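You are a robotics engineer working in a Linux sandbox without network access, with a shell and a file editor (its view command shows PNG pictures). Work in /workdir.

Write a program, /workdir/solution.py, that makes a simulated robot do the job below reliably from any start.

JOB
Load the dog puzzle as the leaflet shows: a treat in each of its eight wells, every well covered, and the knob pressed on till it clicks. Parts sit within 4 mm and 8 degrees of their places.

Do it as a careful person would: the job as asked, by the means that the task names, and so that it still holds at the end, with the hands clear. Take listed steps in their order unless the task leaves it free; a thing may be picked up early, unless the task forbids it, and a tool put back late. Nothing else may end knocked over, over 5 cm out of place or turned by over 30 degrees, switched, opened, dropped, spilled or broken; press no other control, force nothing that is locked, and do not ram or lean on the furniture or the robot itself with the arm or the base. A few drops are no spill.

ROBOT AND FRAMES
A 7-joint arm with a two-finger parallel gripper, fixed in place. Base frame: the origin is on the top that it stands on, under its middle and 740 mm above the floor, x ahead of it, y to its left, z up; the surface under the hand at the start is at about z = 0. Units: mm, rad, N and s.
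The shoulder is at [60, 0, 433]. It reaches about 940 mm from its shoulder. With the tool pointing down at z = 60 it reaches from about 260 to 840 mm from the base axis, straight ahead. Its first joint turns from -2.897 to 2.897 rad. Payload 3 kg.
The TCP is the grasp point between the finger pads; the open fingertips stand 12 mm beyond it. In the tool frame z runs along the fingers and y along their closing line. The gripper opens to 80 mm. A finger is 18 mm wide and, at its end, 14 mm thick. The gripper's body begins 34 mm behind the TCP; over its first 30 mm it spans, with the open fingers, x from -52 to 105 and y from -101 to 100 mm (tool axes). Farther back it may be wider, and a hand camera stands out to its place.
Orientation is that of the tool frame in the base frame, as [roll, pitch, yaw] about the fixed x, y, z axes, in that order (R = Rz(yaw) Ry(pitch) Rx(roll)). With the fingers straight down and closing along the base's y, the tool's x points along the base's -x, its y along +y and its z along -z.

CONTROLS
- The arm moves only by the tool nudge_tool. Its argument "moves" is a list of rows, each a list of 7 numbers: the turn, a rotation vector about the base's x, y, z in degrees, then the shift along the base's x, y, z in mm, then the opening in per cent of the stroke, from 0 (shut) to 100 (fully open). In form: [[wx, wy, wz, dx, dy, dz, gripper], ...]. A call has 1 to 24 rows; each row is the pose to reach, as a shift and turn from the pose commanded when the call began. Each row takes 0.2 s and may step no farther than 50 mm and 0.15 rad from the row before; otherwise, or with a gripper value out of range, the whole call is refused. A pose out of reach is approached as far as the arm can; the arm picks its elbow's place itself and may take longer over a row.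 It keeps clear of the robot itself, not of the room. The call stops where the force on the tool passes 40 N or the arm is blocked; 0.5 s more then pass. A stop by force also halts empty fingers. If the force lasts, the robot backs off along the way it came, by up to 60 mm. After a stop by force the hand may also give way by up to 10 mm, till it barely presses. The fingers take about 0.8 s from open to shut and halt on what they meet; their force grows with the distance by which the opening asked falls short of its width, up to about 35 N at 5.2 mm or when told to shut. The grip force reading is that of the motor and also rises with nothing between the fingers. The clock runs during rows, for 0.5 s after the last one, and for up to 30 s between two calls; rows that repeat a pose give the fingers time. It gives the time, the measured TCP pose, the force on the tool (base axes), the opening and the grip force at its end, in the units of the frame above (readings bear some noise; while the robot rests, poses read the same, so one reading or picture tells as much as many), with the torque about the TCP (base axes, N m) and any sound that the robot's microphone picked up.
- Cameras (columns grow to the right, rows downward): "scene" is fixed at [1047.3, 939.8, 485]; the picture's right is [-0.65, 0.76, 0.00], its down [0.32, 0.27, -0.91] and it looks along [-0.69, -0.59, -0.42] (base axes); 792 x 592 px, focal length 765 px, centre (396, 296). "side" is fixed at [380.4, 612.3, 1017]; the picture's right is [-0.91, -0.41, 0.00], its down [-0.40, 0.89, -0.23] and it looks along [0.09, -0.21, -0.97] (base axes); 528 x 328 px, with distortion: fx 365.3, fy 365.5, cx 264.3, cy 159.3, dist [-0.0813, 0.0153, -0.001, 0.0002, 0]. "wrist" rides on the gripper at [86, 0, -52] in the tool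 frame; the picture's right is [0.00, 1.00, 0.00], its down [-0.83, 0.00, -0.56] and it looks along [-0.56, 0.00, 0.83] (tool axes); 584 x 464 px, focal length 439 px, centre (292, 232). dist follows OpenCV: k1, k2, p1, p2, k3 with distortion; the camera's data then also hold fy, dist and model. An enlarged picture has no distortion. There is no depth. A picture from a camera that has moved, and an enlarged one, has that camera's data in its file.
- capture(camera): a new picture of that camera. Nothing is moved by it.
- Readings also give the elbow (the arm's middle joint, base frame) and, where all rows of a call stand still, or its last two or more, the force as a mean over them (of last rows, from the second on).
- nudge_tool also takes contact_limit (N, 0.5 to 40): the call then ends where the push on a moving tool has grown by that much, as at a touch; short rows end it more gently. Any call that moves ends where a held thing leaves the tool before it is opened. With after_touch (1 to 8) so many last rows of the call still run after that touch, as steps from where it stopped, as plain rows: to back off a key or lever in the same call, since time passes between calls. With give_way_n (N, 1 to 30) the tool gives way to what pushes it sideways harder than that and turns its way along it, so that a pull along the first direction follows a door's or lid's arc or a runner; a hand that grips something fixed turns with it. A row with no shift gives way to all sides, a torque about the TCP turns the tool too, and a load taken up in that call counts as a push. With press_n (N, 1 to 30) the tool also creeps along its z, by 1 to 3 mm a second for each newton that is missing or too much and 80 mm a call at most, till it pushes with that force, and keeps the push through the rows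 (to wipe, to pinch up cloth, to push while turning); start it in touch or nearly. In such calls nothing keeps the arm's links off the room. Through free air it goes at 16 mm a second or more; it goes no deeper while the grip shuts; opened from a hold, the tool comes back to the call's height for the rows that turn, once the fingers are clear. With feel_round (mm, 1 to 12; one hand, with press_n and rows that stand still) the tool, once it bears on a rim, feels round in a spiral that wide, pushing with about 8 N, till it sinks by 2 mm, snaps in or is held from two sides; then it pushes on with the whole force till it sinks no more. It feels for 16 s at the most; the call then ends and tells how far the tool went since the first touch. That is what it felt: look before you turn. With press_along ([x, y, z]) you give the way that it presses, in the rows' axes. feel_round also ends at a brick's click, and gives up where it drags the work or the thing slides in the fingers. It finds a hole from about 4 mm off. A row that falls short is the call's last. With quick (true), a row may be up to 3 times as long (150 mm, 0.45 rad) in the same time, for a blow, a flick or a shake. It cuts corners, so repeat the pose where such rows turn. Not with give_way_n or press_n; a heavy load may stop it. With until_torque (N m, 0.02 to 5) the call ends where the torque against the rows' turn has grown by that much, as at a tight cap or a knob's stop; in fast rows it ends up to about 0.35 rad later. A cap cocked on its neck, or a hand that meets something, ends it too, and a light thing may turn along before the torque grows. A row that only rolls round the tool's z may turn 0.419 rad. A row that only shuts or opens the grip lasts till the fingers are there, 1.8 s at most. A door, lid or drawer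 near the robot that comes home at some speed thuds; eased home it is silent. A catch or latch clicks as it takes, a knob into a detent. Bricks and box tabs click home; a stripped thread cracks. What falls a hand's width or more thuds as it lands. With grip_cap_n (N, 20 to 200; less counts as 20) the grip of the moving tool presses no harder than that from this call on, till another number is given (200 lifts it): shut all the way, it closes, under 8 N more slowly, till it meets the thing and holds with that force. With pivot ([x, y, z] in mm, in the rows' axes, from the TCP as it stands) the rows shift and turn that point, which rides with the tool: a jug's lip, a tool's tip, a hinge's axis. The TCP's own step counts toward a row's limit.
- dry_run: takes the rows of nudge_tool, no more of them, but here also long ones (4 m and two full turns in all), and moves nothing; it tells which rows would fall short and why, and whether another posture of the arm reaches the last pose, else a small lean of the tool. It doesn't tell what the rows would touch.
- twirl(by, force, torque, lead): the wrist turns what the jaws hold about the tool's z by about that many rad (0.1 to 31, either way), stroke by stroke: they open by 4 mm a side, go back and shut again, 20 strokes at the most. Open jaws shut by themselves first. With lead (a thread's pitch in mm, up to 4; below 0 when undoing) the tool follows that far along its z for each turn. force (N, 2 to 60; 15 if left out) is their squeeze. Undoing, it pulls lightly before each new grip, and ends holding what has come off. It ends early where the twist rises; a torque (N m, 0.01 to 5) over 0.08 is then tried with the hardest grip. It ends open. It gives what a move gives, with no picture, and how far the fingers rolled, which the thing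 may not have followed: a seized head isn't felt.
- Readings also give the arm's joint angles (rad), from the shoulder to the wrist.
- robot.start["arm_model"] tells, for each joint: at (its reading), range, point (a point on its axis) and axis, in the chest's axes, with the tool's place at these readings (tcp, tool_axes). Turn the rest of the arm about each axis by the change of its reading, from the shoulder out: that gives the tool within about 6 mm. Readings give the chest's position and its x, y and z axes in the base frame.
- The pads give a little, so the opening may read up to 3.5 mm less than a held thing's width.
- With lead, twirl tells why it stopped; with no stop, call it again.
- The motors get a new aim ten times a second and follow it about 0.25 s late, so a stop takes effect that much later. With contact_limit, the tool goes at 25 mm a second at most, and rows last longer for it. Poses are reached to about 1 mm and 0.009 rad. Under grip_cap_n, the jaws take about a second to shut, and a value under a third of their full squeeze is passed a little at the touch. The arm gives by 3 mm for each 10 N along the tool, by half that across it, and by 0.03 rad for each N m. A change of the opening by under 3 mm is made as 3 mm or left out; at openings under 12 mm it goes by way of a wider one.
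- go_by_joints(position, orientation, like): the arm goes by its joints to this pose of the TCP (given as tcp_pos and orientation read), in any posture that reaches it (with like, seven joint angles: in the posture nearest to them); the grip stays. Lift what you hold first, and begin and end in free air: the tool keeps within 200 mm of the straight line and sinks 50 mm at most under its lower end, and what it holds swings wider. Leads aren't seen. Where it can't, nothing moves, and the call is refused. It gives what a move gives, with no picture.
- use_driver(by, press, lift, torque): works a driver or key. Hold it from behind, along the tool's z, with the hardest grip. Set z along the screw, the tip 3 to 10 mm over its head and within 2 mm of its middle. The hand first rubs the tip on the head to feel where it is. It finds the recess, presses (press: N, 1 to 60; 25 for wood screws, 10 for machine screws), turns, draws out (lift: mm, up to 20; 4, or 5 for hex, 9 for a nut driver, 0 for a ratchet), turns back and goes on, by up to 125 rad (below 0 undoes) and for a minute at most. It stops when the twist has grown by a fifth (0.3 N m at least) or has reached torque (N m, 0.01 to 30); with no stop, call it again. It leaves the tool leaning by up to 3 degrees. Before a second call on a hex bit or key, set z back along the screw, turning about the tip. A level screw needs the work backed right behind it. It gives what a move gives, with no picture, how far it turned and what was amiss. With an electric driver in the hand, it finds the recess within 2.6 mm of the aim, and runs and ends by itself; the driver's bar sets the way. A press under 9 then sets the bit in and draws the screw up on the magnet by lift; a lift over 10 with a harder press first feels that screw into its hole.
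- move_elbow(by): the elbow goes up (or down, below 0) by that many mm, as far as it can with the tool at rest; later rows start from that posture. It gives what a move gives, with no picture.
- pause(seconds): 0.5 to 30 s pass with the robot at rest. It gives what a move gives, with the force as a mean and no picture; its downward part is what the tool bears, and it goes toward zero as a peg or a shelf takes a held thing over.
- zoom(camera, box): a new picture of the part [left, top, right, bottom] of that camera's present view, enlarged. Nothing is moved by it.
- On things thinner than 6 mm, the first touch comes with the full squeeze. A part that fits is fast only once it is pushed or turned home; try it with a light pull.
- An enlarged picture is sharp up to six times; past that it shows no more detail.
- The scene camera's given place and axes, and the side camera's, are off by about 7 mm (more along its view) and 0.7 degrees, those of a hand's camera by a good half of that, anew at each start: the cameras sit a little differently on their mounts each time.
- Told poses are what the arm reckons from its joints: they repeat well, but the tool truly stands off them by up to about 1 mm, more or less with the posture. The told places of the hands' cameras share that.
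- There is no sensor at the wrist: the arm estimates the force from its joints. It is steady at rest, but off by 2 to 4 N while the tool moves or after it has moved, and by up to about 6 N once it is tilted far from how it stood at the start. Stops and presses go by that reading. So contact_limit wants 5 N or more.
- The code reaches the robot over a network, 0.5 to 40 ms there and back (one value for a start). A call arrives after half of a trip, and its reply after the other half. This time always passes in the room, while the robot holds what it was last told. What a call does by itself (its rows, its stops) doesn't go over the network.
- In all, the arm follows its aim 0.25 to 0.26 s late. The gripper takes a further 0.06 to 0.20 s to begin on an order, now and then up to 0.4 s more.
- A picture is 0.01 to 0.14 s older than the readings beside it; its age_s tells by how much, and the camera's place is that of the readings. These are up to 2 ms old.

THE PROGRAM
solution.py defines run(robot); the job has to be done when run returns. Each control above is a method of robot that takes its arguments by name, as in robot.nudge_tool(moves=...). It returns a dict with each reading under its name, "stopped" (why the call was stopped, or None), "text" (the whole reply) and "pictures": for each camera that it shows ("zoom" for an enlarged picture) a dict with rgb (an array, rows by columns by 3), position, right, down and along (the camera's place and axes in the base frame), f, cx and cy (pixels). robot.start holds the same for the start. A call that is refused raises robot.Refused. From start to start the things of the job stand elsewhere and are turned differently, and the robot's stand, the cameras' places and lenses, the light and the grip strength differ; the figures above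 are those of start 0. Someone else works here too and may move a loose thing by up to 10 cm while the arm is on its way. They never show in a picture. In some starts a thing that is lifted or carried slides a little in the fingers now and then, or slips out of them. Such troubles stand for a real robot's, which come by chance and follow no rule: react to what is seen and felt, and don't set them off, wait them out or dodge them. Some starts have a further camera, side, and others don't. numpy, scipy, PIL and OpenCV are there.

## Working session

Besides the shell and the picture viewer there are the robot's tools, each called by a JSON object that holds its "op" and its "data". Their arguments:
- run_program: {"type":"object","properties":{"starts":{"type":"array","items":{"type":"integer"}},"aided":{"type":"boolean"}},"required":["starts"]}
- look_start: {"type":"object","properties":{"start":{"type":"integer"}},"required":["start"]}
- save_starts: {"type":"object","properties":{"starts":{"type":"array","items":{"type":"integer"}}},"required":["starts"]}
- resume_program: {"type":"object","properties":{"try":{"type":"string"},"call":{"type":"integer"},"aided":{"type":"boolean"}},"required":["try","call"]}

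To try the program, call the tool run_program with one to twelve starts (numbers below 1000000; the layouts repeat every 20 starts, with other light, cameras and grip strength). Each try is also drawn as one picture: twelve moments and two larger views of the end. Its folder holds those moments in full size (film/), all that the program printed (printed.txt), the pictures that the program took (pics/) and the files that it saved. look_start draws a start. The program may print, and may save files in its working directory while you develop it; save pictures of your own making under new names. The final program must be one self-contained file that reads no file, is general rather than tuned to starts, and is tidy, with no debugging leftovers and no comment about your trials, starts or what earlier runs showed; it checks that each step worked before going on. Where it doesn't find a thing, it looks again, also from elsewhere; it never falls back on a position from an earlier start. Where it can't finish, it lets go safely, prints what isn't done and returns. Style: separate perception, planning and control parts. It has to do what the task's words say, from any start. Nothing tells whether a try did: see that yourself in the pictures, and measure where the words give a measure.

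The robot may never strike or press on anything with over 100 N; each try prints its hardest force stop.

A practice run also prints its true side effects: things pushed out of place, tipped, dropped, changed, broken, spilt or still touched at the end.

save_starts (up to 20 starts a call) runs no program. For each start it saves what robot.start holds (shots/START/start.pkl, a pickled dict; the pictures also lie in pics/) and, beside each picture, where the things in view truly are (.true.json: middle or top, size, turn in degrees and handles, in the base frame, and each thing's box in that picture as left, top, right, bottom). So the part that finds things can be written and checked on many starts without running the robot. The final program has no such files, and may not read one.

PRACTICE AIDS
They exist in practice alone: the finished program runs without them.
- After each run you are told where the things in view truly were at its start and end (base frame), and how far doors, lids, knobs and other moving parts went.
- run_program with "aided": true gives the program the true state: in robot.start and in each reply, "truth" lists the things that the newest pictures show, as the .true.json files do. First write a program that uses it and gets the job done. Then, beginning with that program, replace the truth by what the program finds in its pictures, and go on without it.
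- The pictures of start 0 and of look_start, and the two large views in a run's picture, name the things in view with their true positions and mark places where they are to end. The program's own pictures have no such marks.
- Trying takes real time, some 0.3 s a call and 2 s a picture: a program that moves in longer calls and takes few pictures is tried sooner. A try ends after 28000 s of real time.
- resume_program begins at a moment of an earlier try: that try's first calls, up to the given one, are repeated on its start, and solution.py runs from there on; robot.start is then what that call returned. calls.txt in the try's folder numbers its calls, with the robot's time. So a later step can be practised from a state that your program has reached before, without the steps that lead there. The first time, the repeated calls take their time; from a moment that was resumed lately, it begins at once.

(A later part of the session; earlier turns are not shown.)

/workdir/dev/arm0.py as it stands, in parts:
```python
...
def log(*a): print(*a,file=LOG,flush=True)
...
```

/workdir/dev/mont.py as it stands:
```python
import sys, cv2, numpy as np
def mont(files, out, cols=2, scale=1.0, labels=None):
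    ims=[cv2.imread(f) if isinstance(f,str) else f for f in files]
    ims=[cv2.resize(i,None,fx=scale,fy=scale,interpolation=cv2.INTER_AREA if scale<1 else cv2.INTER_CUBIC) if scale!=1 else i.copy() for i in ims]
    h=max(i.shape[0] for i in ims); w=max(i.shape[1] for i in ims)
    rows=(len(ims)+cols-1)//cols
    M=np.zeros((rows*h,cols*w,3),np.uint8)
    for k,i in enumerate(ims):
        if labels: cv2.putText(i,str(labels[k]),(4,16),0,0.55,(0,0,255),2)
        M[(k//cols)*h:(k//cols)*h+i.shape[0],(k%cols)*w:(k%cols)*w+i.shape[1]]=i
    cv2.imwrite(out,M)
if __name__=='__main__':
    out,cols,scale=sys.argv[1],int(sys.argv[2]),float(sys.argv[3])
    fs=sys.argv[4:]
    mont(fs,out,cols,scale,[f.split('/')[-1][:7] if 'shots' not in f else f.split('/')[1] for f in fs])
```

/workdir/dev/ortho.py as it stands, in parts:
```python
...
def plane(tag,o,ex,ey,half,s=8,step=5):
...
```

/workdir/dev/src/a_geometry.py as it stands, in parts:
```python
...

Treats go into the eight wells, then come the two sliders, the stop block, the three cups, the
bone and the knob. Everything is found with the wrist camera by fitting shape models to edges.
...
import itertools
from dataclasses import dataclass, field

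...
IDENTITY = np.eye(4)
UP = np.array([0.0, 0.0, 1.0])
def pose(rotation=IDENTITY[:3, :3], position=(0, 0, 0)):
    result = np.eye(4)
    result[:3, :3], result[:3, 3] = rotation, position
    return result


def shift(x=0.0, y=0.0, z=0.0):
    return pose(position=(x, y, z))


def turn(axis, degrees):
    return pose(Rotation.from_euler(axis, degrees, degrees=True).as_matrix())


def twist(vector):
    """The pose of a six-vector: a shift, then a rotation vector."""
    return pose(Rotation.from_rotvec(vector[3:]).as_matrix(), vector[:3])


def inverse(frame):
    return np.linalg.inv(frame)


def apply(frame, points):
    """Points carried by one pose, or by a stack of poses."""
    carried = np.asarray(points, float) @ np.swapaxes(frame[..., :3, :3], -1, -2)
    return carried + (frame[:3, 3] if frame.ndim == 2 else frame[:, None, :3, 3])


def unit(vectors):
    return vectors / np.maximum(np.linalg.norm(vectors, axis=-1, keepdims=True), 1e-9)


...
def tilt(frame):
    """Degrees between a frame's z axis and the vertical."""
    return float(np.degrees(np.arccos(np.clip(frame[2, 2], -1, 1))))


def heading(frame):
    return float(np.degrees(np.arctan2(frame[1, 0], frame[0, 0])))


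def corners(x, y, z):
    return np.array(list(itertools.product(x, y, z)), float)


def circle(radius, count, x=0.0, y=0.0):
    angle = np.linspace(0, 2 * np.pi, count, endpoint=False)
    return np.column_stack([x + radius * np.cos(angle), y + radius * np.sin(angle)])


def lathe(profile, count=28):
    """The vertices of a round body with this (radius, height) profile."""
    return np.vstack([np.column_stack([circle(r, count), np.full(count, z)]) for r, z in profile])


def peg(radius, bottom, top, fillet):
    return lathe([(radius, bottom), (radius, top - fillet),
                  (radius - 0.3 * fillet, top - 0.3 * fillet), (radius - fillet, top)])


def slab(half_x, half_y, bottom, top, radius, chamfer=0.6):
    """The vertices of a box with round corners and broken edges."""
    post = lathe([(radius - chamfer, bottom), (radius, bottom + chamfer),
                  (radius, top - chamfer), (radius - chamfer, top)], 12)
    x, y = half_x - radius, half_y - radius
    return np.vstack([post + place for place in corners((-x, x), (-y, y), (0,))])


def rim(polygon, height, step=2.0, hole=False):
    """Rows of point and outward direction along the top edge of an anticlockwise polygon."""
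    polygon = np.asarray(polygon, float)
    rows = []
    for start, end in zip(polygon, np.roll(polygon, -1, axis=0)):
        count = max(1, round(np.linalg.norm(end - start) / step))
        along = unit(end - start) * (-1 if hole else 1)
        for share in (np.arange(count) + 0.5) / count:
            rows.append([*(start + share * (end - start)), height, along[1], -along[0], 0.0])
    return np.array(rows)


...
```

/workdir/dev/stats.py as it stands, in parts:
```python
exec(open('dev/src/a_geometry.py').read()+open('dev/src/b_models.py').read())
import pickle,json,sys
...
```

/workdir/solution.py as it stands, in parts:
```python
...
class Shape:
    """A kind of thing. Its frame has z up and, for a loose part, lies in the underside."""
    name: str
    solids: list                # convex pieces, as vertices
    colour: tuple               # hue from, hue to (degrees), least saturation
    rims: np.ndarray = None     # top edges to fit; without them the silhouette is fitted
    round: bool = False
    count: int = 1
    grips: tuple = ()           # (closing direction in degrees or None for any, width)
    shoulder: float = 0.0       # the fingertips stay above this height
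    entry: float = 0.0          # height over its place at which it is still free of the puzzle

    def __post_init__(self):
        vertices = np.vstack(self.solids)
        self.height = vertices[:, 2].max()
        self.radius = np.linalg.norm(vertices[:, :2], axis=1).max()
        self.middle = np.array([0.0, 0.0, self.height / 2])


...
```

View /workdir/dev/img/st.png

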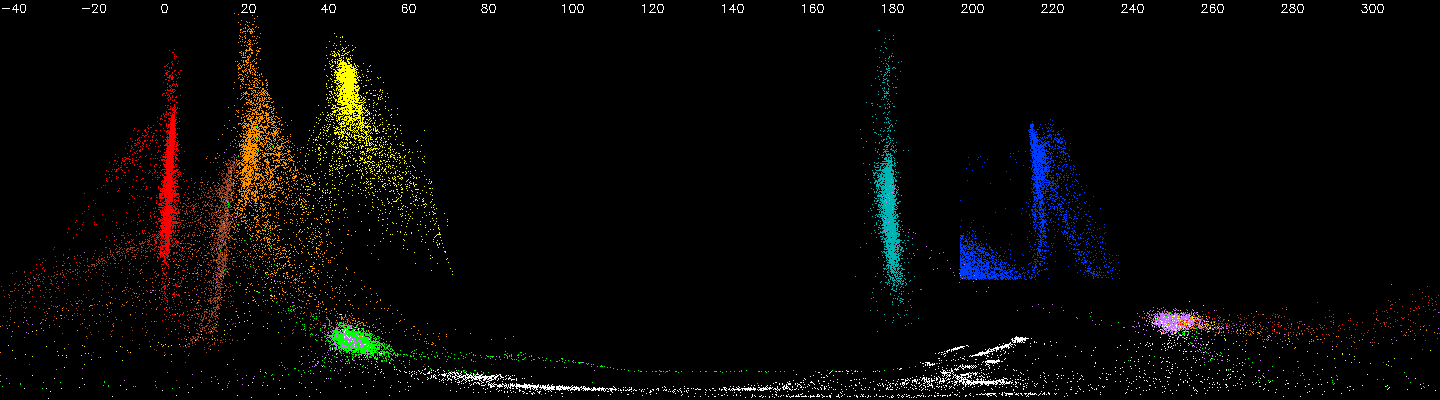

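```bash
cd /workdir && python3 - <<'E'
import re
s=open('dev/src/a_geometry.py').read()
i=s.index('def rim(')
s=s[:i]+'''def prism(polygon, bottom, top):
    return np.array([(x, y, z) for x, y in polygon for z in (bottom, top)], float)


def rim(polygon, step):
    """Rows of point and direction along a closed polygon in the plane z = 0."""
    polygon = np.column_stack([polygon, np.zeros(len(polygon))])
    rows = []
    for start, end in zip(polygon, np.roll(polygon, -1, axis=0)):
        count = max(1, round(np.linalg.norm(end - start) / step))
        for share in (np.arange(count) + 0.5) / count:
            rows.append([*(start + share * (end - start)), *unit(end - start)])
    return np.array(rows)


def rectangle(half_x, half_y):
    return np.array([(-1, -1), (1, -1), (1, 1), (-1, 1)]) * (half_x, half_y)


def ramp(values, zero, one):
    """A soft threshold that goes from 0 at one value to 1 at the other."""
    return np.clip((values - zero) / (one - zero), 0, 1)


def disc(radius):
    return cv2.getStructuringElement(cv2.MORPH_ELLIPSE, (2 * radius + 1, 2 * radius + 1))


'''
open('dev/src/a_geometry.py','w').write(s)
E
cat > dev/src/b_models.py <<'E'
# ======================================================================================
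# Models of the puzzle and of the robot
# ======================================================================================

@dataclass(frozen=True)
class Colour:
    """Ranges of hue (degrees), saturation and brightness, the mat's brightness being about 1."""
    hue: tuple = (-180, 180)
    saturation: tuple = (-1, 2)
    brightness: tuple = (0, 9)


@dataclass(frozen=True)
class Grip:
    """A place for the fingers, which close along a heading in the part's frame."""
    headings: tuple             # degrees; none for a round place, which takes any heading
    width: float
    floor: float                # the fingertips stay above this height of the part
    play: float = 0.0           # how far off its middle the place can be held
    cost: float = 0.0


@dataclass(eq=False)
class Shape:
    """A kind of thing. Its frame has z up and, for a loose part, lies in the underside."""
    name: str
    solids: list                # convex pieces, as vertices
    colour: Colour
    symmetry: float = 0.0       # the least turn about z that changes nothing; 0 if it is round
    likeness: float = 0.0       # the least turn about z that keeps its footprint nearly the same
    count: int = 1
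    grips: tuple = ()
    entry: float = 0.0          # the height over its place at which it is just free of the puzzle
    sunk: float = 0.0           # how much of its height the puzzle hides when it is in place
    rims: np.ndarray = None     # edges to fit in place of the silhouette

    def __post_init__(self):
        self.vertices = np.vstack(self.solids)
        self.height = self.vertices[:, 2].max()
        self.radius = np.linalg.norm(self.vertices[:, :2], axis=1).max()
        self.middle = np.array([0.0, 0.0, (self.height + self.vertices[:, 2].min()) / 2])

    def seated(self):
        """What shows of the part when it is in its place."""
        return replace(self, solids=[np.maximum(solid, (-np.inf, -np.inf, self.sunk))
                                     for solid in self.solids if solid[:, 2].max() > self.sunk])


@dataclass(eq=False)
class Thing:
    shape: Shape
    frame: np.ndarray
    score: float = 0.0          # the share of its edges that the pictures bear out

    @property
    def middle(self):
        return apply(self.frame, self.shape.middle)

    @property
    def solids(self):
        return [apply(self.frame, solid) for solid in self.shape.solids]


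MAT_TOP = 8.0
MAT_COLOUR = Colour((232, 290), (0.1, 0.4), (0.25, 9))
MAT_BALANCE = np.array([0.96, 0.91, 1.13])

# The puzzle's frame lies in its top face, with x to the right and y up as the leaflet draws it.
PUZZLE_THICKNESS = 26.0
WELL_RADIUS, WELL_DEPTH = 14.0, 20.0
TRACK_Y, TRACK_HEIGHT, SLIDE = -60.0, 9.5, 53.2
RING_HEIGHT = 6.5
BONE_WELLS = [(-101.0, 40.0), (-27.0, 40.0)]
CUP_WELLS = [(36.0, 66.0), (97.0, 66.0), (66.5, 8.0)]
TRACK_WELLS = [(-52.8, TRACK_Y), (0.0, TRACK_Y), (52.8, TRACK_Y)]
WELLS = BONE_WELLS + TRACK_WELLS + CUP_WELLS
POST, POST_SHOULDER, POST_TOP = (-64.0, 40.0), 15.0, 26.0

PUZZLE = Shape(
    "puzzle",
    [prism(rectangle(132, 100), -PUZZLE_THICKNESS, 0),
     prism(rectangle(84.5, 29.5) + (0, TRACK_Y), 0, TRACK_HEIGHT),
     prism(circle(6.5, 12, *POST), 0, POST_TOP)]
    + [prism(circle(28, 24, *well), 0, RING_HEIGHT) for well in CUP_WELLS],
    Colour((165, 197), (0.2, 2)), symmetry=360, likeness=180,
    rims=np.vstack([rim(rectangle(131.8, 99.8), 4)]
                   + [rim(circle(WELL_RADIUS, 32, *well), 3) for well in WELLS]))

TREAT = Shape(
    "treat", [lathe([(6.9, 0), (8.3, 1.4), (8.3, 14.6), (6.9, 16)])],
    Colour((-12, 28), (0.14, 0.85), (0.04, 1.35)), count=8, grips=(Grip((), 16.6, 5),))

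SLIDER = Shape(
    "slider", [slab(25, 23, 0, 4.4, 2.8), slab(25, 17.2, 3, 11, 1.2), slab(7, 11, 9, 27, 2.5)],
    Colour((14, 37), (0.3, 2), (0.2, 9)), symmetry=180, likeness=90, count=2,
    grips=(Grip((0, 180), 14, 13, play=6), Grip((90, 270), 22, 13, play=3, cost=1)),
    entry=TRACK_HEIGHT, sunk=7.0)

BLOCK = Shape(
    "stop block", [slab(25.8, 22.8, 0, 16, 2.8), peg(9, 14, 32, 2.7)],
    Colour((-14, 10), (0.26, 2), (0.15, 9)), symmetry=180, likeness=90,
    grips=(Grip((), 18, 18),), entry=11.0, sunk=8.5)

CUP = Shape(
    "cup", [lathe([(23.6, 0), (23.6, 14), (22.5, 18), (20.4, 23), (17.7, 26), (12, 29)]),
            peg(10.5, 25, 44, 2.9)],
    Colour((37, 64), (0.4, 2), (0.15, 9)), count=3, grips=(Grip((), 21, 30.5),),
    entry=RING_HEIGHT, sunk=4.5)

BONE_LOBE = np.array([(56.5, 0), (60, 5.2), (61.3, 11.2), (60, 17.2), (56.4, 22.4), (51.2, 25.8),
                      (45, 26.9), (39, 25.4), (33, 21), (22, 15), (22, -2), (50, -2)])
BONE = Shape(
    "bone", [prism(rectangle(26, 15), 0, 14)]
    + [prism(BONE_LOBE * mirror, 0, 14) for mirror in rectangle(1, 1)],
    Colour(saturation=(-1, 0.115), brightness=(0.45, 9)), symmetry=180, likeness=180,
    grips=(Grip((90, 270), 30, 3, play=8),), entry=POST_TOP)

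KNOB = Shape(
    "knob", [np.vstack([lathe([(11.1, 0)]), peg(11.8, 0.7, 17.2, 2.7)])],
    Colour((208, 238), (0.33, 2), (0.12, 9)), grips=(Grip((), 23.6, 4),),
    entry=POST_TOP - POST_SHOULDER)

PARTS = (CUP, BLOCK, SLIDER, BONE, KNOB, TREAT)

SHOULDER = np.array([60.0, 0.0, 433.0])
UPPER_ARM, FOREARM, FOREARM_KINK, WRIST_OFFSET, WRIST_TO_TCP = 326.6, 392.8, 0.212, 88.0, 207.0
STAND = [corners((-210, 146), (-135, 213), (0, 100)), prism(circle(85, 16, 60, 0), 0, 520),
         prism(circle(45, 16, -165, 165), 0, 1000)]
CAMERA_MOUNT = pose(np.column_stack([(0, 1, 0), (-0.8273, 0, -0.5618), (-0.5618, 0, 0.8273)]),
                    (86.4, 0, -52))
FULL_OPENING = 80.0
TIP_LENGTH, TIP_HALF_WIDTH, TIP_THICKNESS = 12.0, 9.0, 14.0
HAND_BODY = [((-22, 22), (-101, 101), (-60, -34)), ((-32, 32), (-104, 104), (-110, -60)),
             ((-52, -28), (-17, 17), (-84, -47)), ((80, 98), (-14, 14), (-75, -45)),
             ((30, 110), (-14, 14), (-100, -62)), ((-48, 48), (-88, 55), (-150, -110)),
             ((-55, 55), (-55, 55), (-260, -150))]


def finger_boxes(opening):
    """The x, y and z ranges of the fingers' pieces in the tool frame."""
    pieces = [(TIP_HALF_WIDTH, (0, TIP_THICKNESS), (-6, TIP_LENGTH)),
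              (10.5, (5, 19), (-15, -6)), (10.5, (10, 26), (-34, -15))]
    return [((-half, half), tuple(side * (opening / 2 + y) for y in across), along)
            for side in (-1, 1) for half, across, along in pieces]


E
sed -i 's/from dataclasses import dataclass, field/from dataclasses import dataclass, field, replace/' dev/src/a_geometry.py
cat > dev/src/c_perception.py <<'E'
# ======================================================================================
# Perception
# ======================================================================================

@dataclass
class Camera:
    """What all pictures of one camera share: how it sits on its mount, and its colour cast."""
    correction: np.ndarray = field(default_factory=IDENTITY.copy)
    gains: np.ndarray = field(default_factory=lambda: np.full(3, 1 / 160))
    doubt: int = 16             # pixels by which the hand may show off its computed outline


class View:
    """A picture with its camera's pose. Solids of the hand that block it are masked."""

    def __init__(self, picture, camera, hand=(), origin=IDENTITY):
        axes = np.column_stack([picture["right"], picture["down"], picture["along"]])
        self.told = inverse(origin) @ pose(Rotation.from_matrix(axes).as_matrix(),
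                                           picture["position"])
        self.camera, self.rgb = camera, picture["rgb"]
        self.focal = picture["f"]
        self.centre = np.array([picture["cx"], picture["cy"]]) - 0.5
        self.smooth = cv2.GaussianBlur(self.rgb.astype(np.float32), (0, 0), 0.8)
        self.matches = {}
        blocked = np.ones(self.rgb.shape[:2], np.uint8)
        blocked[1:-1, 1:-1] = 0
        for solid in hand:
            outline = cv2.convexHull(self.project(solid).round().astype(np.int32))
            cv2.fillConvexPoly(blocked, outline, 1)
        self.free = 1 - cv2.dilate(blocked, disc(camera.doubt)).astype(np.float32)

    @property
    def frame(self):
        return self.told @ self.camera.correction

    def local(self, points):
        frame = self.frame
        return (points - frame[:3, 3]) @ frame[:3, :3]

    def project(self, points):
        local = self.local(points)
        return local[..., :2] / np.maximum(local[..., 2:], 1.0) * self.focal + self.centre

    def rays(self, pixels):
        flat = (pixels - self.centre) / self.focal
        return np.column_stack([flat, np.ones(len(flat))]) @ self.frame[:3, :3].T

    def on_level(self, pixels, height):
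        """Where the rays through these pixels meet a level plane."""
        eye, rays = self.frame[:3, 3], self.rays(pixels)
        return eye + rays * (height - eye[2]) / np.minimum(rays[:, 2:], -1e-3)

    def match(self, colour):
        """How well each pixel has this colour, from 0 to 1."""
        key = colour, tuple(self.camera.gains)
        if key not in self.matches:
            balanced = (self.smooth * self.camera.gains).astype(np.float32)
            hue, saturation, brightness = cv2.split(cv2.cvtColor(balanced, cv2.COLOR_RGB2HSV))
            middle, half = np.mean(colour.hue), np.ptp(colour.hue) / 2
            result = ramp(abs((hue - middle + 180) % 360 - 180), half + 4, half - 4)
            for values, (low, high) in ((saturation, colour.saturation),
                                        (brightness, colour.brightness)):
                result = result * ramp(values, low - 0.03, low + 0.03)
                result = result * ramp(values, high + 0.03, high - 0.03)
            self.matches[key] = result.astype(np.float32)
        return self.matches[key]


def sample(image, pixels):
    """An image's values at a table of pixels, and zero outside it."""
    return cv2.remap(image, pixels.astype(np.float32), None, cv2.INTER_LINEAR)


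def balance_colours(camera, views):
    """Sets a camera's gains so that the mat shows its known colour."""
    for colour in (Colour((222, 315), (0.08, 0.4), (0.3, 9)), MAT_COLOUR):
        pixels = np.vstack([view.smooth[view.match(colour) > 0.9] for view in views])
        pixels = pixels[pixels.max(axis=1) < 250]
        if len(pixels) > 1000:
            level = pixels.mean(axis=1, keepdims=True)
            camera.gains = MAT_BALANCE / np.median(pixels / level, axis=0) / np.median(level)


class Relief:
    """A height map of the table, in cells of 1 mm."""
    SIZE = 1300

    def __init__(self, centre, heights=None):
        self.centre = np.round(centre[:2])
        self.origin = self.centre - self.SIZE // 2
        self.heights = np.zeros((self.SIZE,) * 2, np.float32) if heights is None else heights

    def cells(self, points):
        return np.clip(np.rint(points[..., :2] - self.origin).astype(np.int32), 0, self.SIZE - 1)

    def at(self, points):
        cells = self.cells(points)
        return self.heights[cells[..., 1], cells[..., 0]]

    def adding(self, solids):
        heights = self.heights.copy()
        for solid in solids:
            outline = cv2.convexHull(self.cells(solid))
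            x, y, width, depth = cv2.boundingRect(outline)
            patch = cv2.fillConvexPoly(np.zeros((depth, width), np.float32), outline - (x, y),
                                       float(solid[:, 2].max()))
            window = heights[y:y + depth, x:x + width]
            np.maximum(window, patch, out=window)
        return Relief(self.centre, heights)

    def widened(self, margin):
        return Relief(self.centre, cv2.dilate(self.heights, disc(margin)))

    def hides(self, points, eye):
        walk = points[:, None] + unit(eye - points)[:, None] * np.arange(5, 70, 3)[:, None]
        return (self.at(walk) > walk[..., 2] + 1.5).any(axis=1)

    def grid(self, centre, half, cell):
        """The surface's points in a square about a centre."""
        steps = np.arange(-half, half + 1, cell, dtype=float)
        flat = np.stack(np.meshgrid(centre[0] + steps, centre[1] + steps), axis=-1)
        return np.dstack([flat, self.at(flat)])


def side_normals(directions):
    return unit(np.column_stack([directions[:, 1], -directions[:, 0]]))


def model_edges(thing, view):
    """Points of a thing that should show as edges, with their outward normals in the picture."""
    if thing.shape.rims is not None:
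        points = apply(thing.frame, thing.shape.rims[:, :3])
        ahead = apply(thing.frame, thing.shape.rims[:, :3] + thing.shape.rims[:, 3:])
        return points, side_normals(view.project(ahead) - view.project(points))
    hulls = []
    for solid in thing.solids:
        pixels = view.project(solid)
        loop = cv2.convexHull(pixels.astype(np.float32), returnPoints=False)[:, 0]
        loop = np.append(loop, loop[0])
        hulls.append((solid[loop], pixels[loop], side_normals(np.diff(pixels[loop], axis=0))))
    points, normals = [], []
    for hull in hulls:
        vertices, pixels, sides = hull
        run = np.append(0, np.cumsum(np.linalg.norm(np.diff(pixels, axis=0), axis=1)))
        count = int(np.clip(run[-1] / 3, 16, 120))
        place = np.interp((np.arange(count) + 0.5) / count * run[-1], run, np.arange(len(run)))
        side = np.minimum(place.astype(int), len(sides) - 1)
        along = vertices[side] + (place - side)[:, None] * np.diff(vertices, axis=0)[side]
        beyond = view.project(along) + 0.7 * sides[side]
        outer = np.ones(count, bool)
        for _, other, other_sides in (each for each in hulls if each is not hull):
            outer &= (beyond @ other_sides.T > (other[:-1] * other_sides).sum(axis=1)).any(axis=1)
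        points.append(along[outer])
        normals.append(sides[side][outer])
    return np.vstack(points), np.vstack(normals)


@dataclass
class Edges:
    """Model edges in one view, and how far off the picture shows them."""
    points: np.ndarray
    normals: np.ndarray
    offsets: np.ndarray         # pixels, along the normals
    strengths: np.ndarray       # from 0 to 1
    scale: np.ndarray           # pixels per mm


def measure_edges(thing, view, reach, relief):
    """Looks across each visible model edge, as far as reach, for the edge in the picture."""
    if view.local(thing.middle)[2] < 30 and thing.shape.rims is None:
        return None
    points, normals = model_edges(thing, view)
    pixels, depth = view.project(points), view.local(points)[:, 2]
    seen = (depth > 30) & (sample(view.free, pixels[None])[0] > 0.99)
    if relief is not None:
        seen &= ~relief.hides(points, view.frame[:3, 3])
    if seen.sum() < 6:
        return None
    points, normals, pixels = points[seen], normals[seen], pixels[seen]
    scale = view.focal / depth[seen]
    span = np.clip(reach * scale, 2.5, 60)[:, None]
    steps = np.arange(-np.ceil(span.max()) - 3, np.ceil(span.max()) + 4)
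    lines = pixels[:, None] + steps[:, None] * normals[:, None]
    colours = sample(view.smooth, lines)
    contrast = np.linalg.norm(colours[:, 4:-2] - colours[:, 2:-4], axis=2)
    contrast /= colours.mean(axis=(1, 2))[:, None] + 30
    strength = ramp(contrast, 0.02, 0.1) * (sample(view.free, lines)[:, 3:-3] > 0.99)
    if thing.shape.rims is None:
        inside = sample(view.match(thing.shape.colour), lines)
        inner = np.maximum(inside[:, :-6], inside[:, 1:-5])
        strength *= 0.1 + 0.9 * ramp(inner - inside[:, 6:], 0.0, 0.6)
    steps = steps[3:-3]
    merit = strength * np.sqrt(contrast) * np.maximum(1 - 0.5 * (steps / span) ** 2, 0)
    merit[:, 1:-1] *= (contrast[:, 1:-1] >= contrast[:, :-2]) & (contrast[:, 1:-1] >= contrast[:, 2:])
    rows, best = np.arange(len(points)), 1 + merit[:, 1:-1].argmax(axis=1)
    before, peak, after = (contrast[rows, best + k] for k in (-1, 0, 1))
    between = np.clip((after - before) / np.maximum(4 * peak - 2 * (before + after), 1e-6), -1, 1)
    found = strength[rows, best] * (merit[rows, best] > 0)
    return Edges(points, normals, steps[best] + between, found, scale)


def agreement(thing, views, relief=None):
    """The share of a thing's visible edges that the pictures show where the model has them."""
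    found = [measure_edges(thing, view, 1.0, relief) for view in views]
    marks = [edges.strengths * np.exp(-0.5 * (edges.offsets ** 2 / (1 + (0.45 * edges.scale) ** 2)))
             for edges in found if edges]
    return float(np.concatenate(marks).sum() / (sum(map(len, marks)) + 5)) if marks else 0.0


def fit(thing, views, slack, reach=6.0, relief=None, calibrate=False):
    """Moves a thing until its edges lie on those of the pictures.

    slack tells how far it may be off: in x, y and z (mm) and about these axes (degrees). With
    calibrate, the camera's seat on its mount is adjusted too.
    """
    spread = np.array([*slack[:3], *np.radians(slack[3:])]
                      + calibrate * [4.0, 4.0, 4.0, 0.01, 0.01, 0.01])
    total = np.zeros(len(spread))
    for span in np.append(np.geomspace(reach, 1.0, 6), 1.0):
        normal, pull = np.diag(spread ** -2.0), -total / spread ** 2
        for view in views:
            edges = measure_edges(thing, view, span, relief)
            if edges is None:
                continue
            local = view.local(edges.points)
            inward = -(edges.normals * local[:, :2]).sum(axis=1) / local[:, 2]
            own = np.column_stack([edges.normals, inward]) * edges.scale[:, None]
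            world = own @ view.frame[:3, :3].T
            rows = np.hstack([world, np.cross(edges.points - thing.middle, world)]
                             + calibrate * [-own, -np.cross(local, own)])
            noise = 0.5 ** 2 + (0.2 * edges.scale) ** 2
            tolerance = noise + (0.3 * span * edges.scale) ** 2
            weights = edges.strengths / noise / (1 + edges.offsets ** 2 / tolerance)
            weights *= min(1.0, 15 / len(weights))
            normal += rows.T @ (rows * weights[:, None])
            pull += rows.T @ (edges.offsets * weights)
        step = np.linalg.solve(normal, pull)
        total += step
        about = shift(*thing.middle)
        thing = Thing(thing.shape, about @ twist(step[:6]) @ inverse(about) @ thing.frame)
        if calibrate:
            views[0].camera.correction = views[0].camera.correction @ twist(step[6:])
    thing.score = agreement(thing, views, relief)
    return thing


def colour_map(views, colour, points):
    """How well the views agree that a table of points has this colour."""
    total, count = np.zeros(points.shape[:2], np.float32), 0.3
    for view in views:
        pixels = view.project(points)
        free = sample(view.free, pixels)
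        total, count = total + free * sample(view.match(colour), pixels), count + free
    return total / count


def find_mat(views, centre, half):
    """The mat as a flat box, with x along its longer side, or None."""
    cell = 3
    points = Relief(centre).grid(centre, half, cell) + MAT_TOP * UP
    mask = (colour_map(views, MAT_COLOUR, points) > 0.5).astype(np.uint8)
    mask = cv2.morphologyEx(mask, cv2.MORPH_OPEN, disc(2))
    labels, count = ndimage.label(cv2.dilate(mask, disc(8)))
    sizes = np.bincount(labels[mask > 0], minlength=count + 1)
    if sizes.max() * cell ** 2 < 150 ** 2:
        return None
    flat = points[(labels == sizes.argmax()) & (mask > 0)][:, :2].astype(np.float32)
    middle, size, angle = cv2.minAreaRect(flat)
    shape = Shape("mat", [prism(rectangle(max(size) / 2, min(size) / 2), 0, MAT_TOP)], MAT_COLOUR)
    return Thing(shape, shift(*middle) @ turn("z", angle + 90 * (size[1] > size[0])))


def footprint_filter(shape, yaw, cell):
    """A kernel that rewards colour inside a shape's footprint and penalises it just outside."""
    half = int(shape.radius / cell) + 7
    inside = np.zeros((2 * half + 1,) * 2, np.uint8)
    for solid in Thing(shape, turn("z", yaw)).solids:
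        cells = np.rint(solid[:, :2] / cell + half).astype(np.int32)
        cv2.fillConvexPoly(inside, cv2.convexHull(cells), 1)
    around = cv2.dilate(inside, disc(6)) - cv2.dilate(inside, disc(2))
    return (inside / inside.sum() - around / around.sum()).astype(np.float32)


def colour_spots(shape, views, ground, centre, half):
    """Yields point and yaw wherever the colours look like this shape, best first."""
    cell = 2
    points = ground.grid(centre, half, cell)
    level = PUZZLE_THICKNESS if shape is PUZZLE else 0.4 * shape.height
    colours = colour_map(views, shape.colour, points + level * UP)
    yaws = np.arange(0, max(shape.likeness, 1), min(30, 600 / shape.radius))
    votes = np.array([cv2.filter2D(colours, -1, footprint_filter(shape, yaw, cell)) for yaw in yaws])
    best = votes.max(axis=0)
    peaks = np.argwhere((best == ndimage.maximum_filter(best, int(shape.radius / cell) + 5))
                        & (best > 0.15))
    for row, column in sorted(peaks, key=lambda peak: -best[tuple(peak)])[:shape.count + 6]:
        yield points[row, column], yaws[votes[:, row, column].argmax()]


def resting(shape, attitude, point):
    """A part in this attitude, with its middle over a point and its lowest point at its height."""
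    frame = attitude @ shift(*-shape.middle)
    return Thing(shape, shift(*(point - apply(frame, shape.vertices)[:, 2].min() * UP)) @ frame)


def attitudes(shape, yaw):
    """The ways in which a thing that looks turned by yaw is likely to lie."""
    if shape.symmetry:
        return [turn("z", yaw + extra) for extra in np.arange(0, shape.symmetry, shape.likeness)]
    lying = [turn("z", angle) @ turn("y", 90) for angle in range(0, 180, 45)]
    return [IDENTITY] + (lying if shape is TREAT else [])


def best_fit(guesses, views, reach, relief):
    fits = [fit(guess, views, (8, 8, 5, 6, 6, 12), reach, relief) for guess in guesses]
    return max(fits, key=lambda thing: thing.score - 0.0003 * tilt(thing.frame))


def find_puzzle(views, ground, centre, half):
    guesses = [Thing(PUZZLE, shift(*point[:2], MAT_TOP + PUZZLE_THICKNESS) @ attitude)
               for point, yaw in itertools.islice(colour_spots(PUZZLE, views, ground, centre, half), 2)
               for attitude in attitudes(PUZZLE, yaw)]
    fits = [fit(guess, views, (10, 10, 1, 0.5, 0.5, 5), 14) for guess in guesses]
    return max(fits, key=lambda thing: thing.score, default=None)


def overlap(first, second):
    """Whether two things would take up the same room."""
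    inside = apply(inverse(second.frame), first.middle) - second.shape.middle
    return bool((abs(inside) < np.ptp(second.shape.vertices, axis=0) / 2 + (2, 2, 12)).all())


def find_parts(shape, views, ground, centre, half, known=()):
    """Parts of this shape near a centre that aren't among the known things, best first."""
    found = []
    for point, yaw in colour_spots(shape, views, ground, centre, half):
        guesses = [resting(shape, attitude, point) for attitude in attitudes(shape, yaw)]
        if not any(overlap(guesses[0], other) for other in known):
            found.append(best_fit(guesses, views, 7, ground))
    parts = []
    for thing in sorted(found, key=lambda thing: -thing.score):
        if not any(overlap(thing, other) for other in [*known, *parts]):
            parts.append(thing)
    return parts


def stereo_points(left, right):
    """Points on textured surfaces, from two views that lie side by side."""
    base = right.frame[:3, 3] - left.frame[:3, 3]
    down = unit(np.cross(left.frame[:3, 2], base))
    axes = np.column_stack([unit(base), down, np.cross(unit(base), down)])
    height, width = left.free.shape
    margin = 128
    pixels = np.stack(np.meshgrid(np.arange(-margin, width), np.arange(height)), axis=-1)
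    rays = np.dstack([(pixels - left.centre) / left.focal, np.ones(pixels.shape[:2])]) @ axes.T
    maps = [view.project(view.frame[:3, 3] + 1000 * rays) for view in (left, right)]
    images = [sample(view.smooth, at).astype(np.uint8) for view, at in zip((left, right), maps)]
    matcher = cv2.StereoSGBM_create(0, margin, 5, P1=600, P2=4800, disp12MaxDiff=1,
                                    uniquenessRatio=15, speckleWindowSize=150, speckleRange=1)
    disparity = matcher.compute(*images) / 16
    grey = images[0].mean(axis=2, dtype=np.float32)
    texture = cv2.blur(abs(cv2.Sobel(grey, -1, 1, 0, scale=1 / 8)), (5, 5))
    partner = sample(sample(right.free, maps[1]),
                     pixels + np.dstack([margin - disparity, 0 * disparity]))
    good = (disparity > 10) & (texture > 1.5) & (sample(left.free, maps[0]) * partner > 0.99)
    depth = left.focal * np.linalg.norm(base) / disparity[good]
    return left.frame[:3, 3] + rays[good] * depth[:, None]


def find_clutter(pairs, known):
    """A relief of the large things that stand on the table besides those in the known relief."""
    cell = 5
    points = np.vstack([stereo_points(*pair) for pair in pairs])
    points = points[(points[:, 2] > 14) & (points[:, 2] > known.widened(10).at(points) + 14)]
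    index = (known.cells(points) // cell)[:, ::-1].T
    heights, counts = np.zeros((2, Relief.SIZE // cell, Relief.SIZE // cell), np.float32)
    np.maximum.at(heights, tuple(index), points[:, 2])
    np.add.at(counts, tuple(index), 1)
    heights = cv2.morphologyEx(heights * (counts >= 4), cv2.MORPH_CLOSE, disc(4))
    heights = cv2.morphologyEx(heights, cv2.MORPH_OPEN, disc(2))
    return Relief(known.centre, np.kron(heights, np.ones((cell, cell), np.float32)))


E
cat > dev/off.py <<'E'
import pickle,json,sys,time,glob
sys.path.insert(0,'dev')
from mont import mont
exec(''.join(open(f'dev/src/{n}.py').read() for n in ('a_geometry','b_models','c_perception')))
N={'meaty dog treat':TREAT,'sliding cover':SLIDER,'stop block':BLOCK,'hiding cup':CUP,'swivel bone':BONE,'dog puzzle base':PUZZLE}
def draw(view,things,relief=None,reach=1.0,z=1):
    im=cv2.resize(view.rgb[...,::-1],None,fx=z,fy=z,interpolation=cv2.INTER_CUBIC).copy()
    fr=cv2.resize(view.free,None,fx=z,fy=z)<.5; im[fr]=im[fr]*.7+(50,0,50)
    for t in things:
        e=measure_edges(t,view,reach,relief)
        if e is None: continue
        for p,o,s,sc in zip(view.project(e.points),e.offsets,e.strengths,e.scale):
            ok=s*np.exp(-.5*o*o/(1+(.45*sc)**2))>.5
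            cv2.circle(im,tuple(np.rint((p+.5)*z-.5).astype(int).tolist()),0 if z*sc<1.5 else 1,(0,255,0) if ok else (0,0,255),-1)
    return im
E
cat > dev/t_survey.py <<'E'
exec(open('dev/off.py').read())
ims=[]
for s in eval(sys.argv[1]):
    t0=time.time()
    L=pickle.load(open(f'runs/007_start{s}/log.pkl','rb')); tr=json.load(open(f'runs/007_start{s}/truth.json'))
    cam=Camera()
    V=[View(l['pic'],cam,[apply(pose(l['R'],l['p']),corners(*b)) for b in finger_boxes(l['w'])]) for l in L]
    balance_colours(cam,V)
    c=np.mean([v.on_level(v.centre[None],0)[0] for v in V[:8]],0)
    mat=find_mat(V[:8],c,500); ground=Relief(mat.middle).adding(mat.solids)
    pz=find_puzzle(V[:8],ground,mat.middle,350); s0=pz.score
    for r in (8,3): pz=fit(pz,V,(10,10,.3,.5,.5,5),r,calibrate=True)
    b=tr[0]
    print(s,'mat',mat.middle.round(),np.ptp(mat.shape.vertices,axis=0).round(),'pz %.2f %.2f'%(s0,pz.score),(pz.frame[:3,3]-b['centre']).round(1),'yaw %.1f tilt %.1f'%((heading(pz.frame)-b['yaw']+180)%360-180,tilt(pz.frame)),'he',cam.correction[:3,3].round(1),np.degrees(Rotation.from_matrix(cam.correction[:3,:3]).as_rotvec()).round(2))
    mat=find_mat(V[:8],c,500); ground=Relief(mat.middle).adding(mat.solids+pz.solids[:1])
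    known=[]
    for sh in PARTS:
        P=find_parts(sh,V,ground,mat.middle,480,known); out=[]
        for k,p in enumerate(P[:sh.count+1]):
            T=[t for t in tr if N[t['name']] is sh]
            if T and k<sh.count:
                t=min(T,key=lambda t:np.linalg.norm(p.middle-t['centre'])); e=np.linalg.norm(p.middle-t['centre'])
                dy=(heading(p.frame)-t['yaw']+90)%180-90 if sh.symmetry else 0
                tl=min(tilt(p.frame),180-tilt(p.frame))
                out.append('%.2f'%p.score+(' E%.0f'%e if e>2.5 else '')+(' Y%.0f'%dy if abs(dy)>4 else '')+(' T%.0f/%d'%(tl,t['tilt']) if abs(tl-t['tilt'])>8 or t['tilt'] else ''))
            else: out.append(('%.2f' if k<sh.count else '(%.2f)')%p.score)
        print('  ',sh.name[:5],', '.join(out),'MISSING' if len(P)<sh.count else '',end=' |')
        known+=P[:sh.count]
    full=ground.adding(pz.solids+[x for k in known for x in k.solids])
    cl=find_clutter(list(zip(V[:8:2],V[1:8:2])),full)
    print(' t %.1f'%(time.time()-t0))
    h=np.maximum(full.heights,cl.heights); im=cv2.applyColorMap((np.sqrt(np.clip(h/260,0,1))*255).astype(np.uint8),cv2.COLORMAP_TURBO)[::-1]
    ims.append(cv2.resize(im,(400,400),interpolation=cv2.INTER_AREA))
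    if len(sys.argv)>2: mont([draw(V[i],known+[pz],None) for i in eval(sys.argv[2])],'dev/img/sv.png',3,1)
mont(ims,'dev/img/cl.png',4,1)
E
python3 dev/t_survey.py "range(20,30)"
```

```text
20 mat [414. 387.   4.] [525. 339.   8.] pz 0.69 0.95 [-0.3  0.2  1.7] yaw -0.0 tilt 0.1 he [1.5 3.5 0.6] [0.27 0.36 0.11]
   cup 0.92 E3, 0.90, 0.89, (0.13)  |   stop  0.88, (0.10)  |   slide 0.90, 0.76 E3 T3/8, (0.39)  |   bone 0.75, (0.21)  |   knob 0.83, (0.30)  |   treat 0.91, 0.89 T89/90, 0.85, 0.84, 0.84, 0.83, 0.77, 0.73, (0.54)  | t 12.6
21 mat [391. 486.   4.] [531. 339.   8.] pz 0.56 0.73 [ 2.3 -3.   7.9] yaw 0.0 tilt 0.9 he [-0.5  7.1  3.6] [0.48 0.07 0.41]
   cup 0.60 E4, 0.57 E7, 0.53 E5, (0.07)  |   stop  0.66 E8  |   slide 0.78 E7 T7/9, 0.65 E7, (0.38)  |   bone 0.63 E6, (0.19)  |   knob 0.64, (0.16)  |   treat 0.87 E11, 0.85 E12, 0.85 E11, 0.78 E7, 0.64 E4, 0.61 E6 T88/0, 0.51 E4 T12/0, 0.49 E3, (0.42)  | t 10.7
22 mat [456. 339.   4.] [528. 339.   8.] pz 0.79 0.93 [-0.6  0.   4.9] yaw 0.0 tilt 0.3 he [-1.3  5.9  1.2] [ 0.19 -0.07  0.38]
   cup 0.89 E6, 0.86 E5, 0.84 E5, (0.11)  |   stop  0.85 E4 T14/13  |   slide 0.93, 0.89 E3, (0.41)  |   bone 0.75 E4, (0.24)  |   knob 0.86, (0.21)  |   treat 0.90 E4, 0.90 E3, 0.85 E4, 0.83 E4, 0.79 E3, 0.77 E4, 0.70 E4, 0.69 E4, (0.57)  | t 13.0
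23 mat [457. 237.   4.] [528. 339.   8.] pz 0.84 0.95 [-0.6 -0.4  2.7] yaw 0.0 tilt 0.1 he [2.5 4.2 0.5] [ 0.14 -0.15  0.17]
   cup 0.89 E4, 0.84 E4, 0.79, (0.11)  |   stop  0.85  |   slide 0.86, 0.79 T13/11, (0.39)  |   bone 0.76, (0.26)  |   knob 0.84, (0.20)  |   treat 0.90 E3, 0.88 T88/90, 0.86 E3, 0.77, 0.73, 0.71, 0.68, 0.67, (0.54)  | t 13.2
24 mat [416. 290.   4.] [525. 336.   8.] pz 0.63 0.87 [ 0.3 -0.4 -2.2] yaw 0.1 tilt 0.7 he [-6.9 -4.9 -0.8] [-0.04  0.81  0.38]
   cup 0.78 E5, 0.76, 0.73 E3, (0.10)  |   stop  0.72, (0.15)  |   slide 0.76 E3, 0.76 T14/11, (0.44)  |   bone 0.72, (0.21)  |   knob 0.79, (0.18)  |   treat 0.91, 0.90, 0.89, 0.76 T88/90, 0.73 E5, 0.71, 0.64, 0.56, (0.55)  | t 13.6
25 mat [414. 234.   4.] [525. 339.   8.] pz 0.67 0.98 [-0.3 -0.1 -0.3] yaw 0.2 tilt 0.0 he [2.2 1.4 0.2] [ 0.21  0.56 -0.1 ]
   cup 0.92, 0.89, 0.89, (0.14)  |   stop  0.87  |   slide 0.79, 0.78, (0.42)  |   bone 0.26 E345 Y-32 T16/0, (0.25)  |   knob 0.92, (0.21)  |   treat 0.94, 0.94, 0.90, 0.90, 0.89 T15/12, 0.88, 0.88, 0.83, (0.39)  | t 11.8
26 mat [459. 241.   4.] [528. 339.   8.] pz 0.70 0.93 [-0.9  1.   2.7] yaw -0.2 tilt 0.7 he [-1.7  6.   1.7] [0.5  0.28 0.35]
   cup 0.86 E3, 0.84 E3, 0.83 E4, (0.10)  |   stop  0.79 E3, (0.09)  |   slide 0.88, 0.68, (0.41)  |   bone 0.66 E3, (0.29)  |   knob 0.88, (0.19)  |   treat 0.91, 0.91, 0.90, 0.89, 0.86, 0.83, 0.80, 0.75, (0.53)  | t 13.4
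27 mat [391. 496.   4.] [531. 339.   8.] pz 0.59 0.96 [0.1 0.2 0.3] yaw 0.0 tilt 0.1 he [-1.3  0.   4.6] [ 0.57 -0.13 -0.26]
   cup 0.90, 0.90, 0.89, (0.10)  |   stop  0.87, (0.14)  |   slide 0.87 T12/10, 0.85, (0.47)  |   bone 0.75, (0.28)  |   knob 0.94, (0.18)  |   treat 0.91, 0.90, 0.86, 0.85, 0.85, 0.78, 0.71, 0.63, (0.51)  | t 12.2
28 mat [417. 383.   4.] [525. 339.   8.] pz 0.58 0.83 [ 0.6 -1.7  1.4] yaw -0.1 tilt 0.2 he [6.1 2.4 1.5] [ 0.3   0.22 -0.12]
   cup 0.79, 0.78, 0.66, (0.14)  |   stop  0.74 T11/11, (0.15)  |   slide 0.90 E3, 0.83, (0.41)  |   bone 0.69, (0.32)  |   knob 0.72, (0.20)  |   treat 0.82 E3, 0.82 E4, 0.81 E4, 0.80 E3, 0.79 E3, 0.69 E3, 0.67 E3, 0.64, (0.41)  | t 13.8
29 mat [460. 291.   4.] [525. 336.   8.] pz 0.83 0.88 [ 0.   0.8 -5.4] yaw 0.3 tilt 0.4 he [ 1.3 -5.3 -2.3] [-0.52 -0.12  0.04]
   cup 0.83 E5, 0.78 E4, 0.76 E5, (0.16)  |   stop  0.80 E3  |   slide 0.81 E5, 0.79 E7 T2/8, (0.42)  |   bone 0.73 E3, (0.22)  |   knob 0.83, (0.12)  |   treat 0.89 E4, 0.89 E3, 0.88 E4, 0.86, 0.85 E3, 0.84 E3, 0.82 E4 T89/90, 0.81 E3, (0.53)  | t 12.5
```

```bash
cd /workdir && python3 - <<'E'
s=open('dev/t_survey.py').read()
s=s.replace("for r in (8,3): pz=fit(pz,V,(10,10,.3,.5,.5,5),r,calibrate=True)","""for r in (14,5,2):
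        pz=Thing(PUZZLE,shift(*pz.frame[:2,3],34)@turn('z',heading(pz.frame))); pz=fit(pz,V,(10,10,.1,.5,.5,5),r,calibrate=True)""")
open('dev/t_survey.py','w').write(s)
E
python3 dev/t_survey.py "range(20,30)"
```

```text
20 mat [414. 387.   4.] [525. 339.   8.] pz 0.69 0.96 [-0.4  0.2 -0. ] yaw -0.0 tilt 0.0 he [1.4 1.5 2.1] [0.09 0.37 0.1 ]
   cup 0.92, 0.92, 0.91, (0.13)  |   stop  0.89, (0.10)  |   slide 0.91, 0.76 E3 T3/8, (0.41)  |   bone 0.78, (0.21)  |   knob 0.83, (0.28)  |   treat 0.92, 0.91 T89/90, 0.89, 0.87, 0.86, 0.85, 0.80, 0.74, (0.55)  | t 14.5
21 mat [391. 486.   4.] [531. 339.   8.] pz 0.56 0.96 [ 0.2 -0.6 -0. ] yaw 0.0 tilt 0.1 he [ 1.2  1.6 10.4] [-0.08  0.2   0.35]
   cup 0.91, 0.91, 0.87, (0.09)  |   stop  0.82  |   slide 0.87, 0.84 T10/9, (0.48)  |   bone 0.79, (0.23)  |   knob 0.93, (0.16)  |   treat 0.91, 0.91, 0.87, 0.84, 0.83, 0.81, 0.81, 0.76 E4, (0.50)  | t 12.3
22 mat [456. 339.   4.] [528. 339.   8.] pz 0.79 0.98 [-0.8 -0.1  0. ] yaw 0.1 tilt 0.0 he [-1.5  0.3  5.5] [-0.31 -0.04  0.33]
   cup 0.92, 0.92, 0.91, (0.13)  |   stop  0.90 T14/13  |   slide 0.95, 0.92, (0.41)  |   bone 0.79, (0.25)  |   knob 0.92, (0.20)  |   treat 0.94, 0.93, 0.92, 0.89, 0.83, 0.82, 0.75, 0.72, (0.58)  | t 13.3
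23 mat [457. 237.   4.] [528. 339.   8.] pz 0.84 0.98 [-0.7 -0.5 -0. ] yaw 0.0 tilt 0.1 he [2.4 1.  2.9] [-0.15 -0.14  0.17]
   cup 0.90, 0.87, 0.83, (0.14)  |   stop  0.86  |   slide 0.88, 0.82 T13/11, (0.38)  |   bone 0.80, (0.29)  |   knob 0.84, (0.21)  |   treat 0.92, 0.90 T88/90, 0.86, 0.79, 0.75, 0.74, 0.69, 0.69, (0.54)  | t 13.6
24 mat [416. 290.   4.] [525. 336.   8.] pz 0.63 0.87 [ 0.3 -0.4 -0. ] yaw 0.0 tilt 0.3 he [-6.7 -2.3 -2.5] [0.2  0.77 0.41]
   cup 0.75 E3, 0.75, 0.75, (0.10)  |   stop  0.72, (0.14)  |   slide 0.78, 0.76 T15/11, (0.44)  |   bone 0.70, (0.22)  |   knob 0.80, (0.18)  |   treat 0.90, 0.88, 0.83, 0.77 T88/90, 0.77 E3, 0.74, 0.63, 0.56, (0.55)  | t 11.3
25 mat [414. 234.   4.] [525. 339.   8.] pz 0.67 0.98 [-0.2 -0.1 -0. ] yaw 0.2 tilt 0.0 he [ 2.2  1.8 -0.1] [ 0.25  0.56 -0.1 ]
   cup 0.91, 0.89, 0.89, (0.14)  |   stop  0.87  |   slide 0.79, 0.78, (0.40)  |   bone 0.27 E346 Y-32 T17/0, (0.25)  |   knob 0.92, (0.20)  |   treat 0.94, 0.94, 0.90, 0.90, 0.90, 0.88 T16/12, 0.88, 0.83, (0.39)  | t 12.4
26 mat [459. 241.   4.] [528. 339.   8.] pz 0.70 0.95 [-0.9  1.1  1. ] yaw -0.2 tilt 0.7 he [-1.7  3.9  3.2] [0.32 0.28 0.35]
   cup 0.88, 0.87, 0.86, (0.09)  |   stop  0.81, (0.08)  |   slide 0.89, 0.69, (0.39)  |   bone 0.68, (0.28)  |   knob 0.91, (0.20)  |   treat 0.91, 0.91, 0.91, 0.90, 0.87, 0.82, 0.81, 0.76, (0.38)  | t 11.4
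27 mat [391. 496.   4.] [531. 339.   8.] pz 0.59 0.96 [ 0.1  0.2 -0. ] yaw 0.0 tilt 0.1 he [-1.3 -0.4  4.9] [ 0.55 -0.13 -0.26]
   cup 0.90, 0.90, 0.89, (0.10)  |   stop  0.87, (0.14)  |   slide 0.87 T12/10, 0.85, (0.47)  |   bone 0.75, (0.28)  |   knob 0.93, (0.18)  |   treat 0.91, 0.90, 0.86, 0.85, 0.85, 0.79, 0.71, 0.63, (0.51)  | t 13.5
28 mat [417. 383.   4.] [525. 339.   8.] pz 0.58 0.97 [-0.7 -0.2 -0. ] yaw 0.0 tilt 0.1 he [7.8 2.1 2.6] [ 0.27  0.27 -0.21]
   cup 0.94, 0.93, 0.90, (0.11)  |   stop  0.91 T12/11, (0.14)  |   slide 0.90, 0.89, (0.38)  |   bone 0.84, (0.29)  |   knob 0.91, (0.20)  |   treat 0.92, 0.90, 0.88, 0.88, 0.88, 0.81, 0.81, 0.80, (0.44)  | t 13.7
29 mat [460. 291.   4.] [525. 336.   8.] pz 0.83 0.92 [0.2 0.9 0. ] yaw 0.2 tilt 0.1 he [ 1.7  1.  -6.9] [ 0.02 -0.16  0.11]
   cup 0.88, 0.83, 0.82, (0.16)  |   stop  0.86  |   slide 0.84, 0.74 E3 T5/8, (0.40)  |   bone 0.78, (0.23)  |   knob 0.87, (0.17)  |   treat 0.92, 0.91, 0.90, 0.90, 0.89, 0.88, 0.86 T89/90, 0.83, (0.52)  | t 11.8
```

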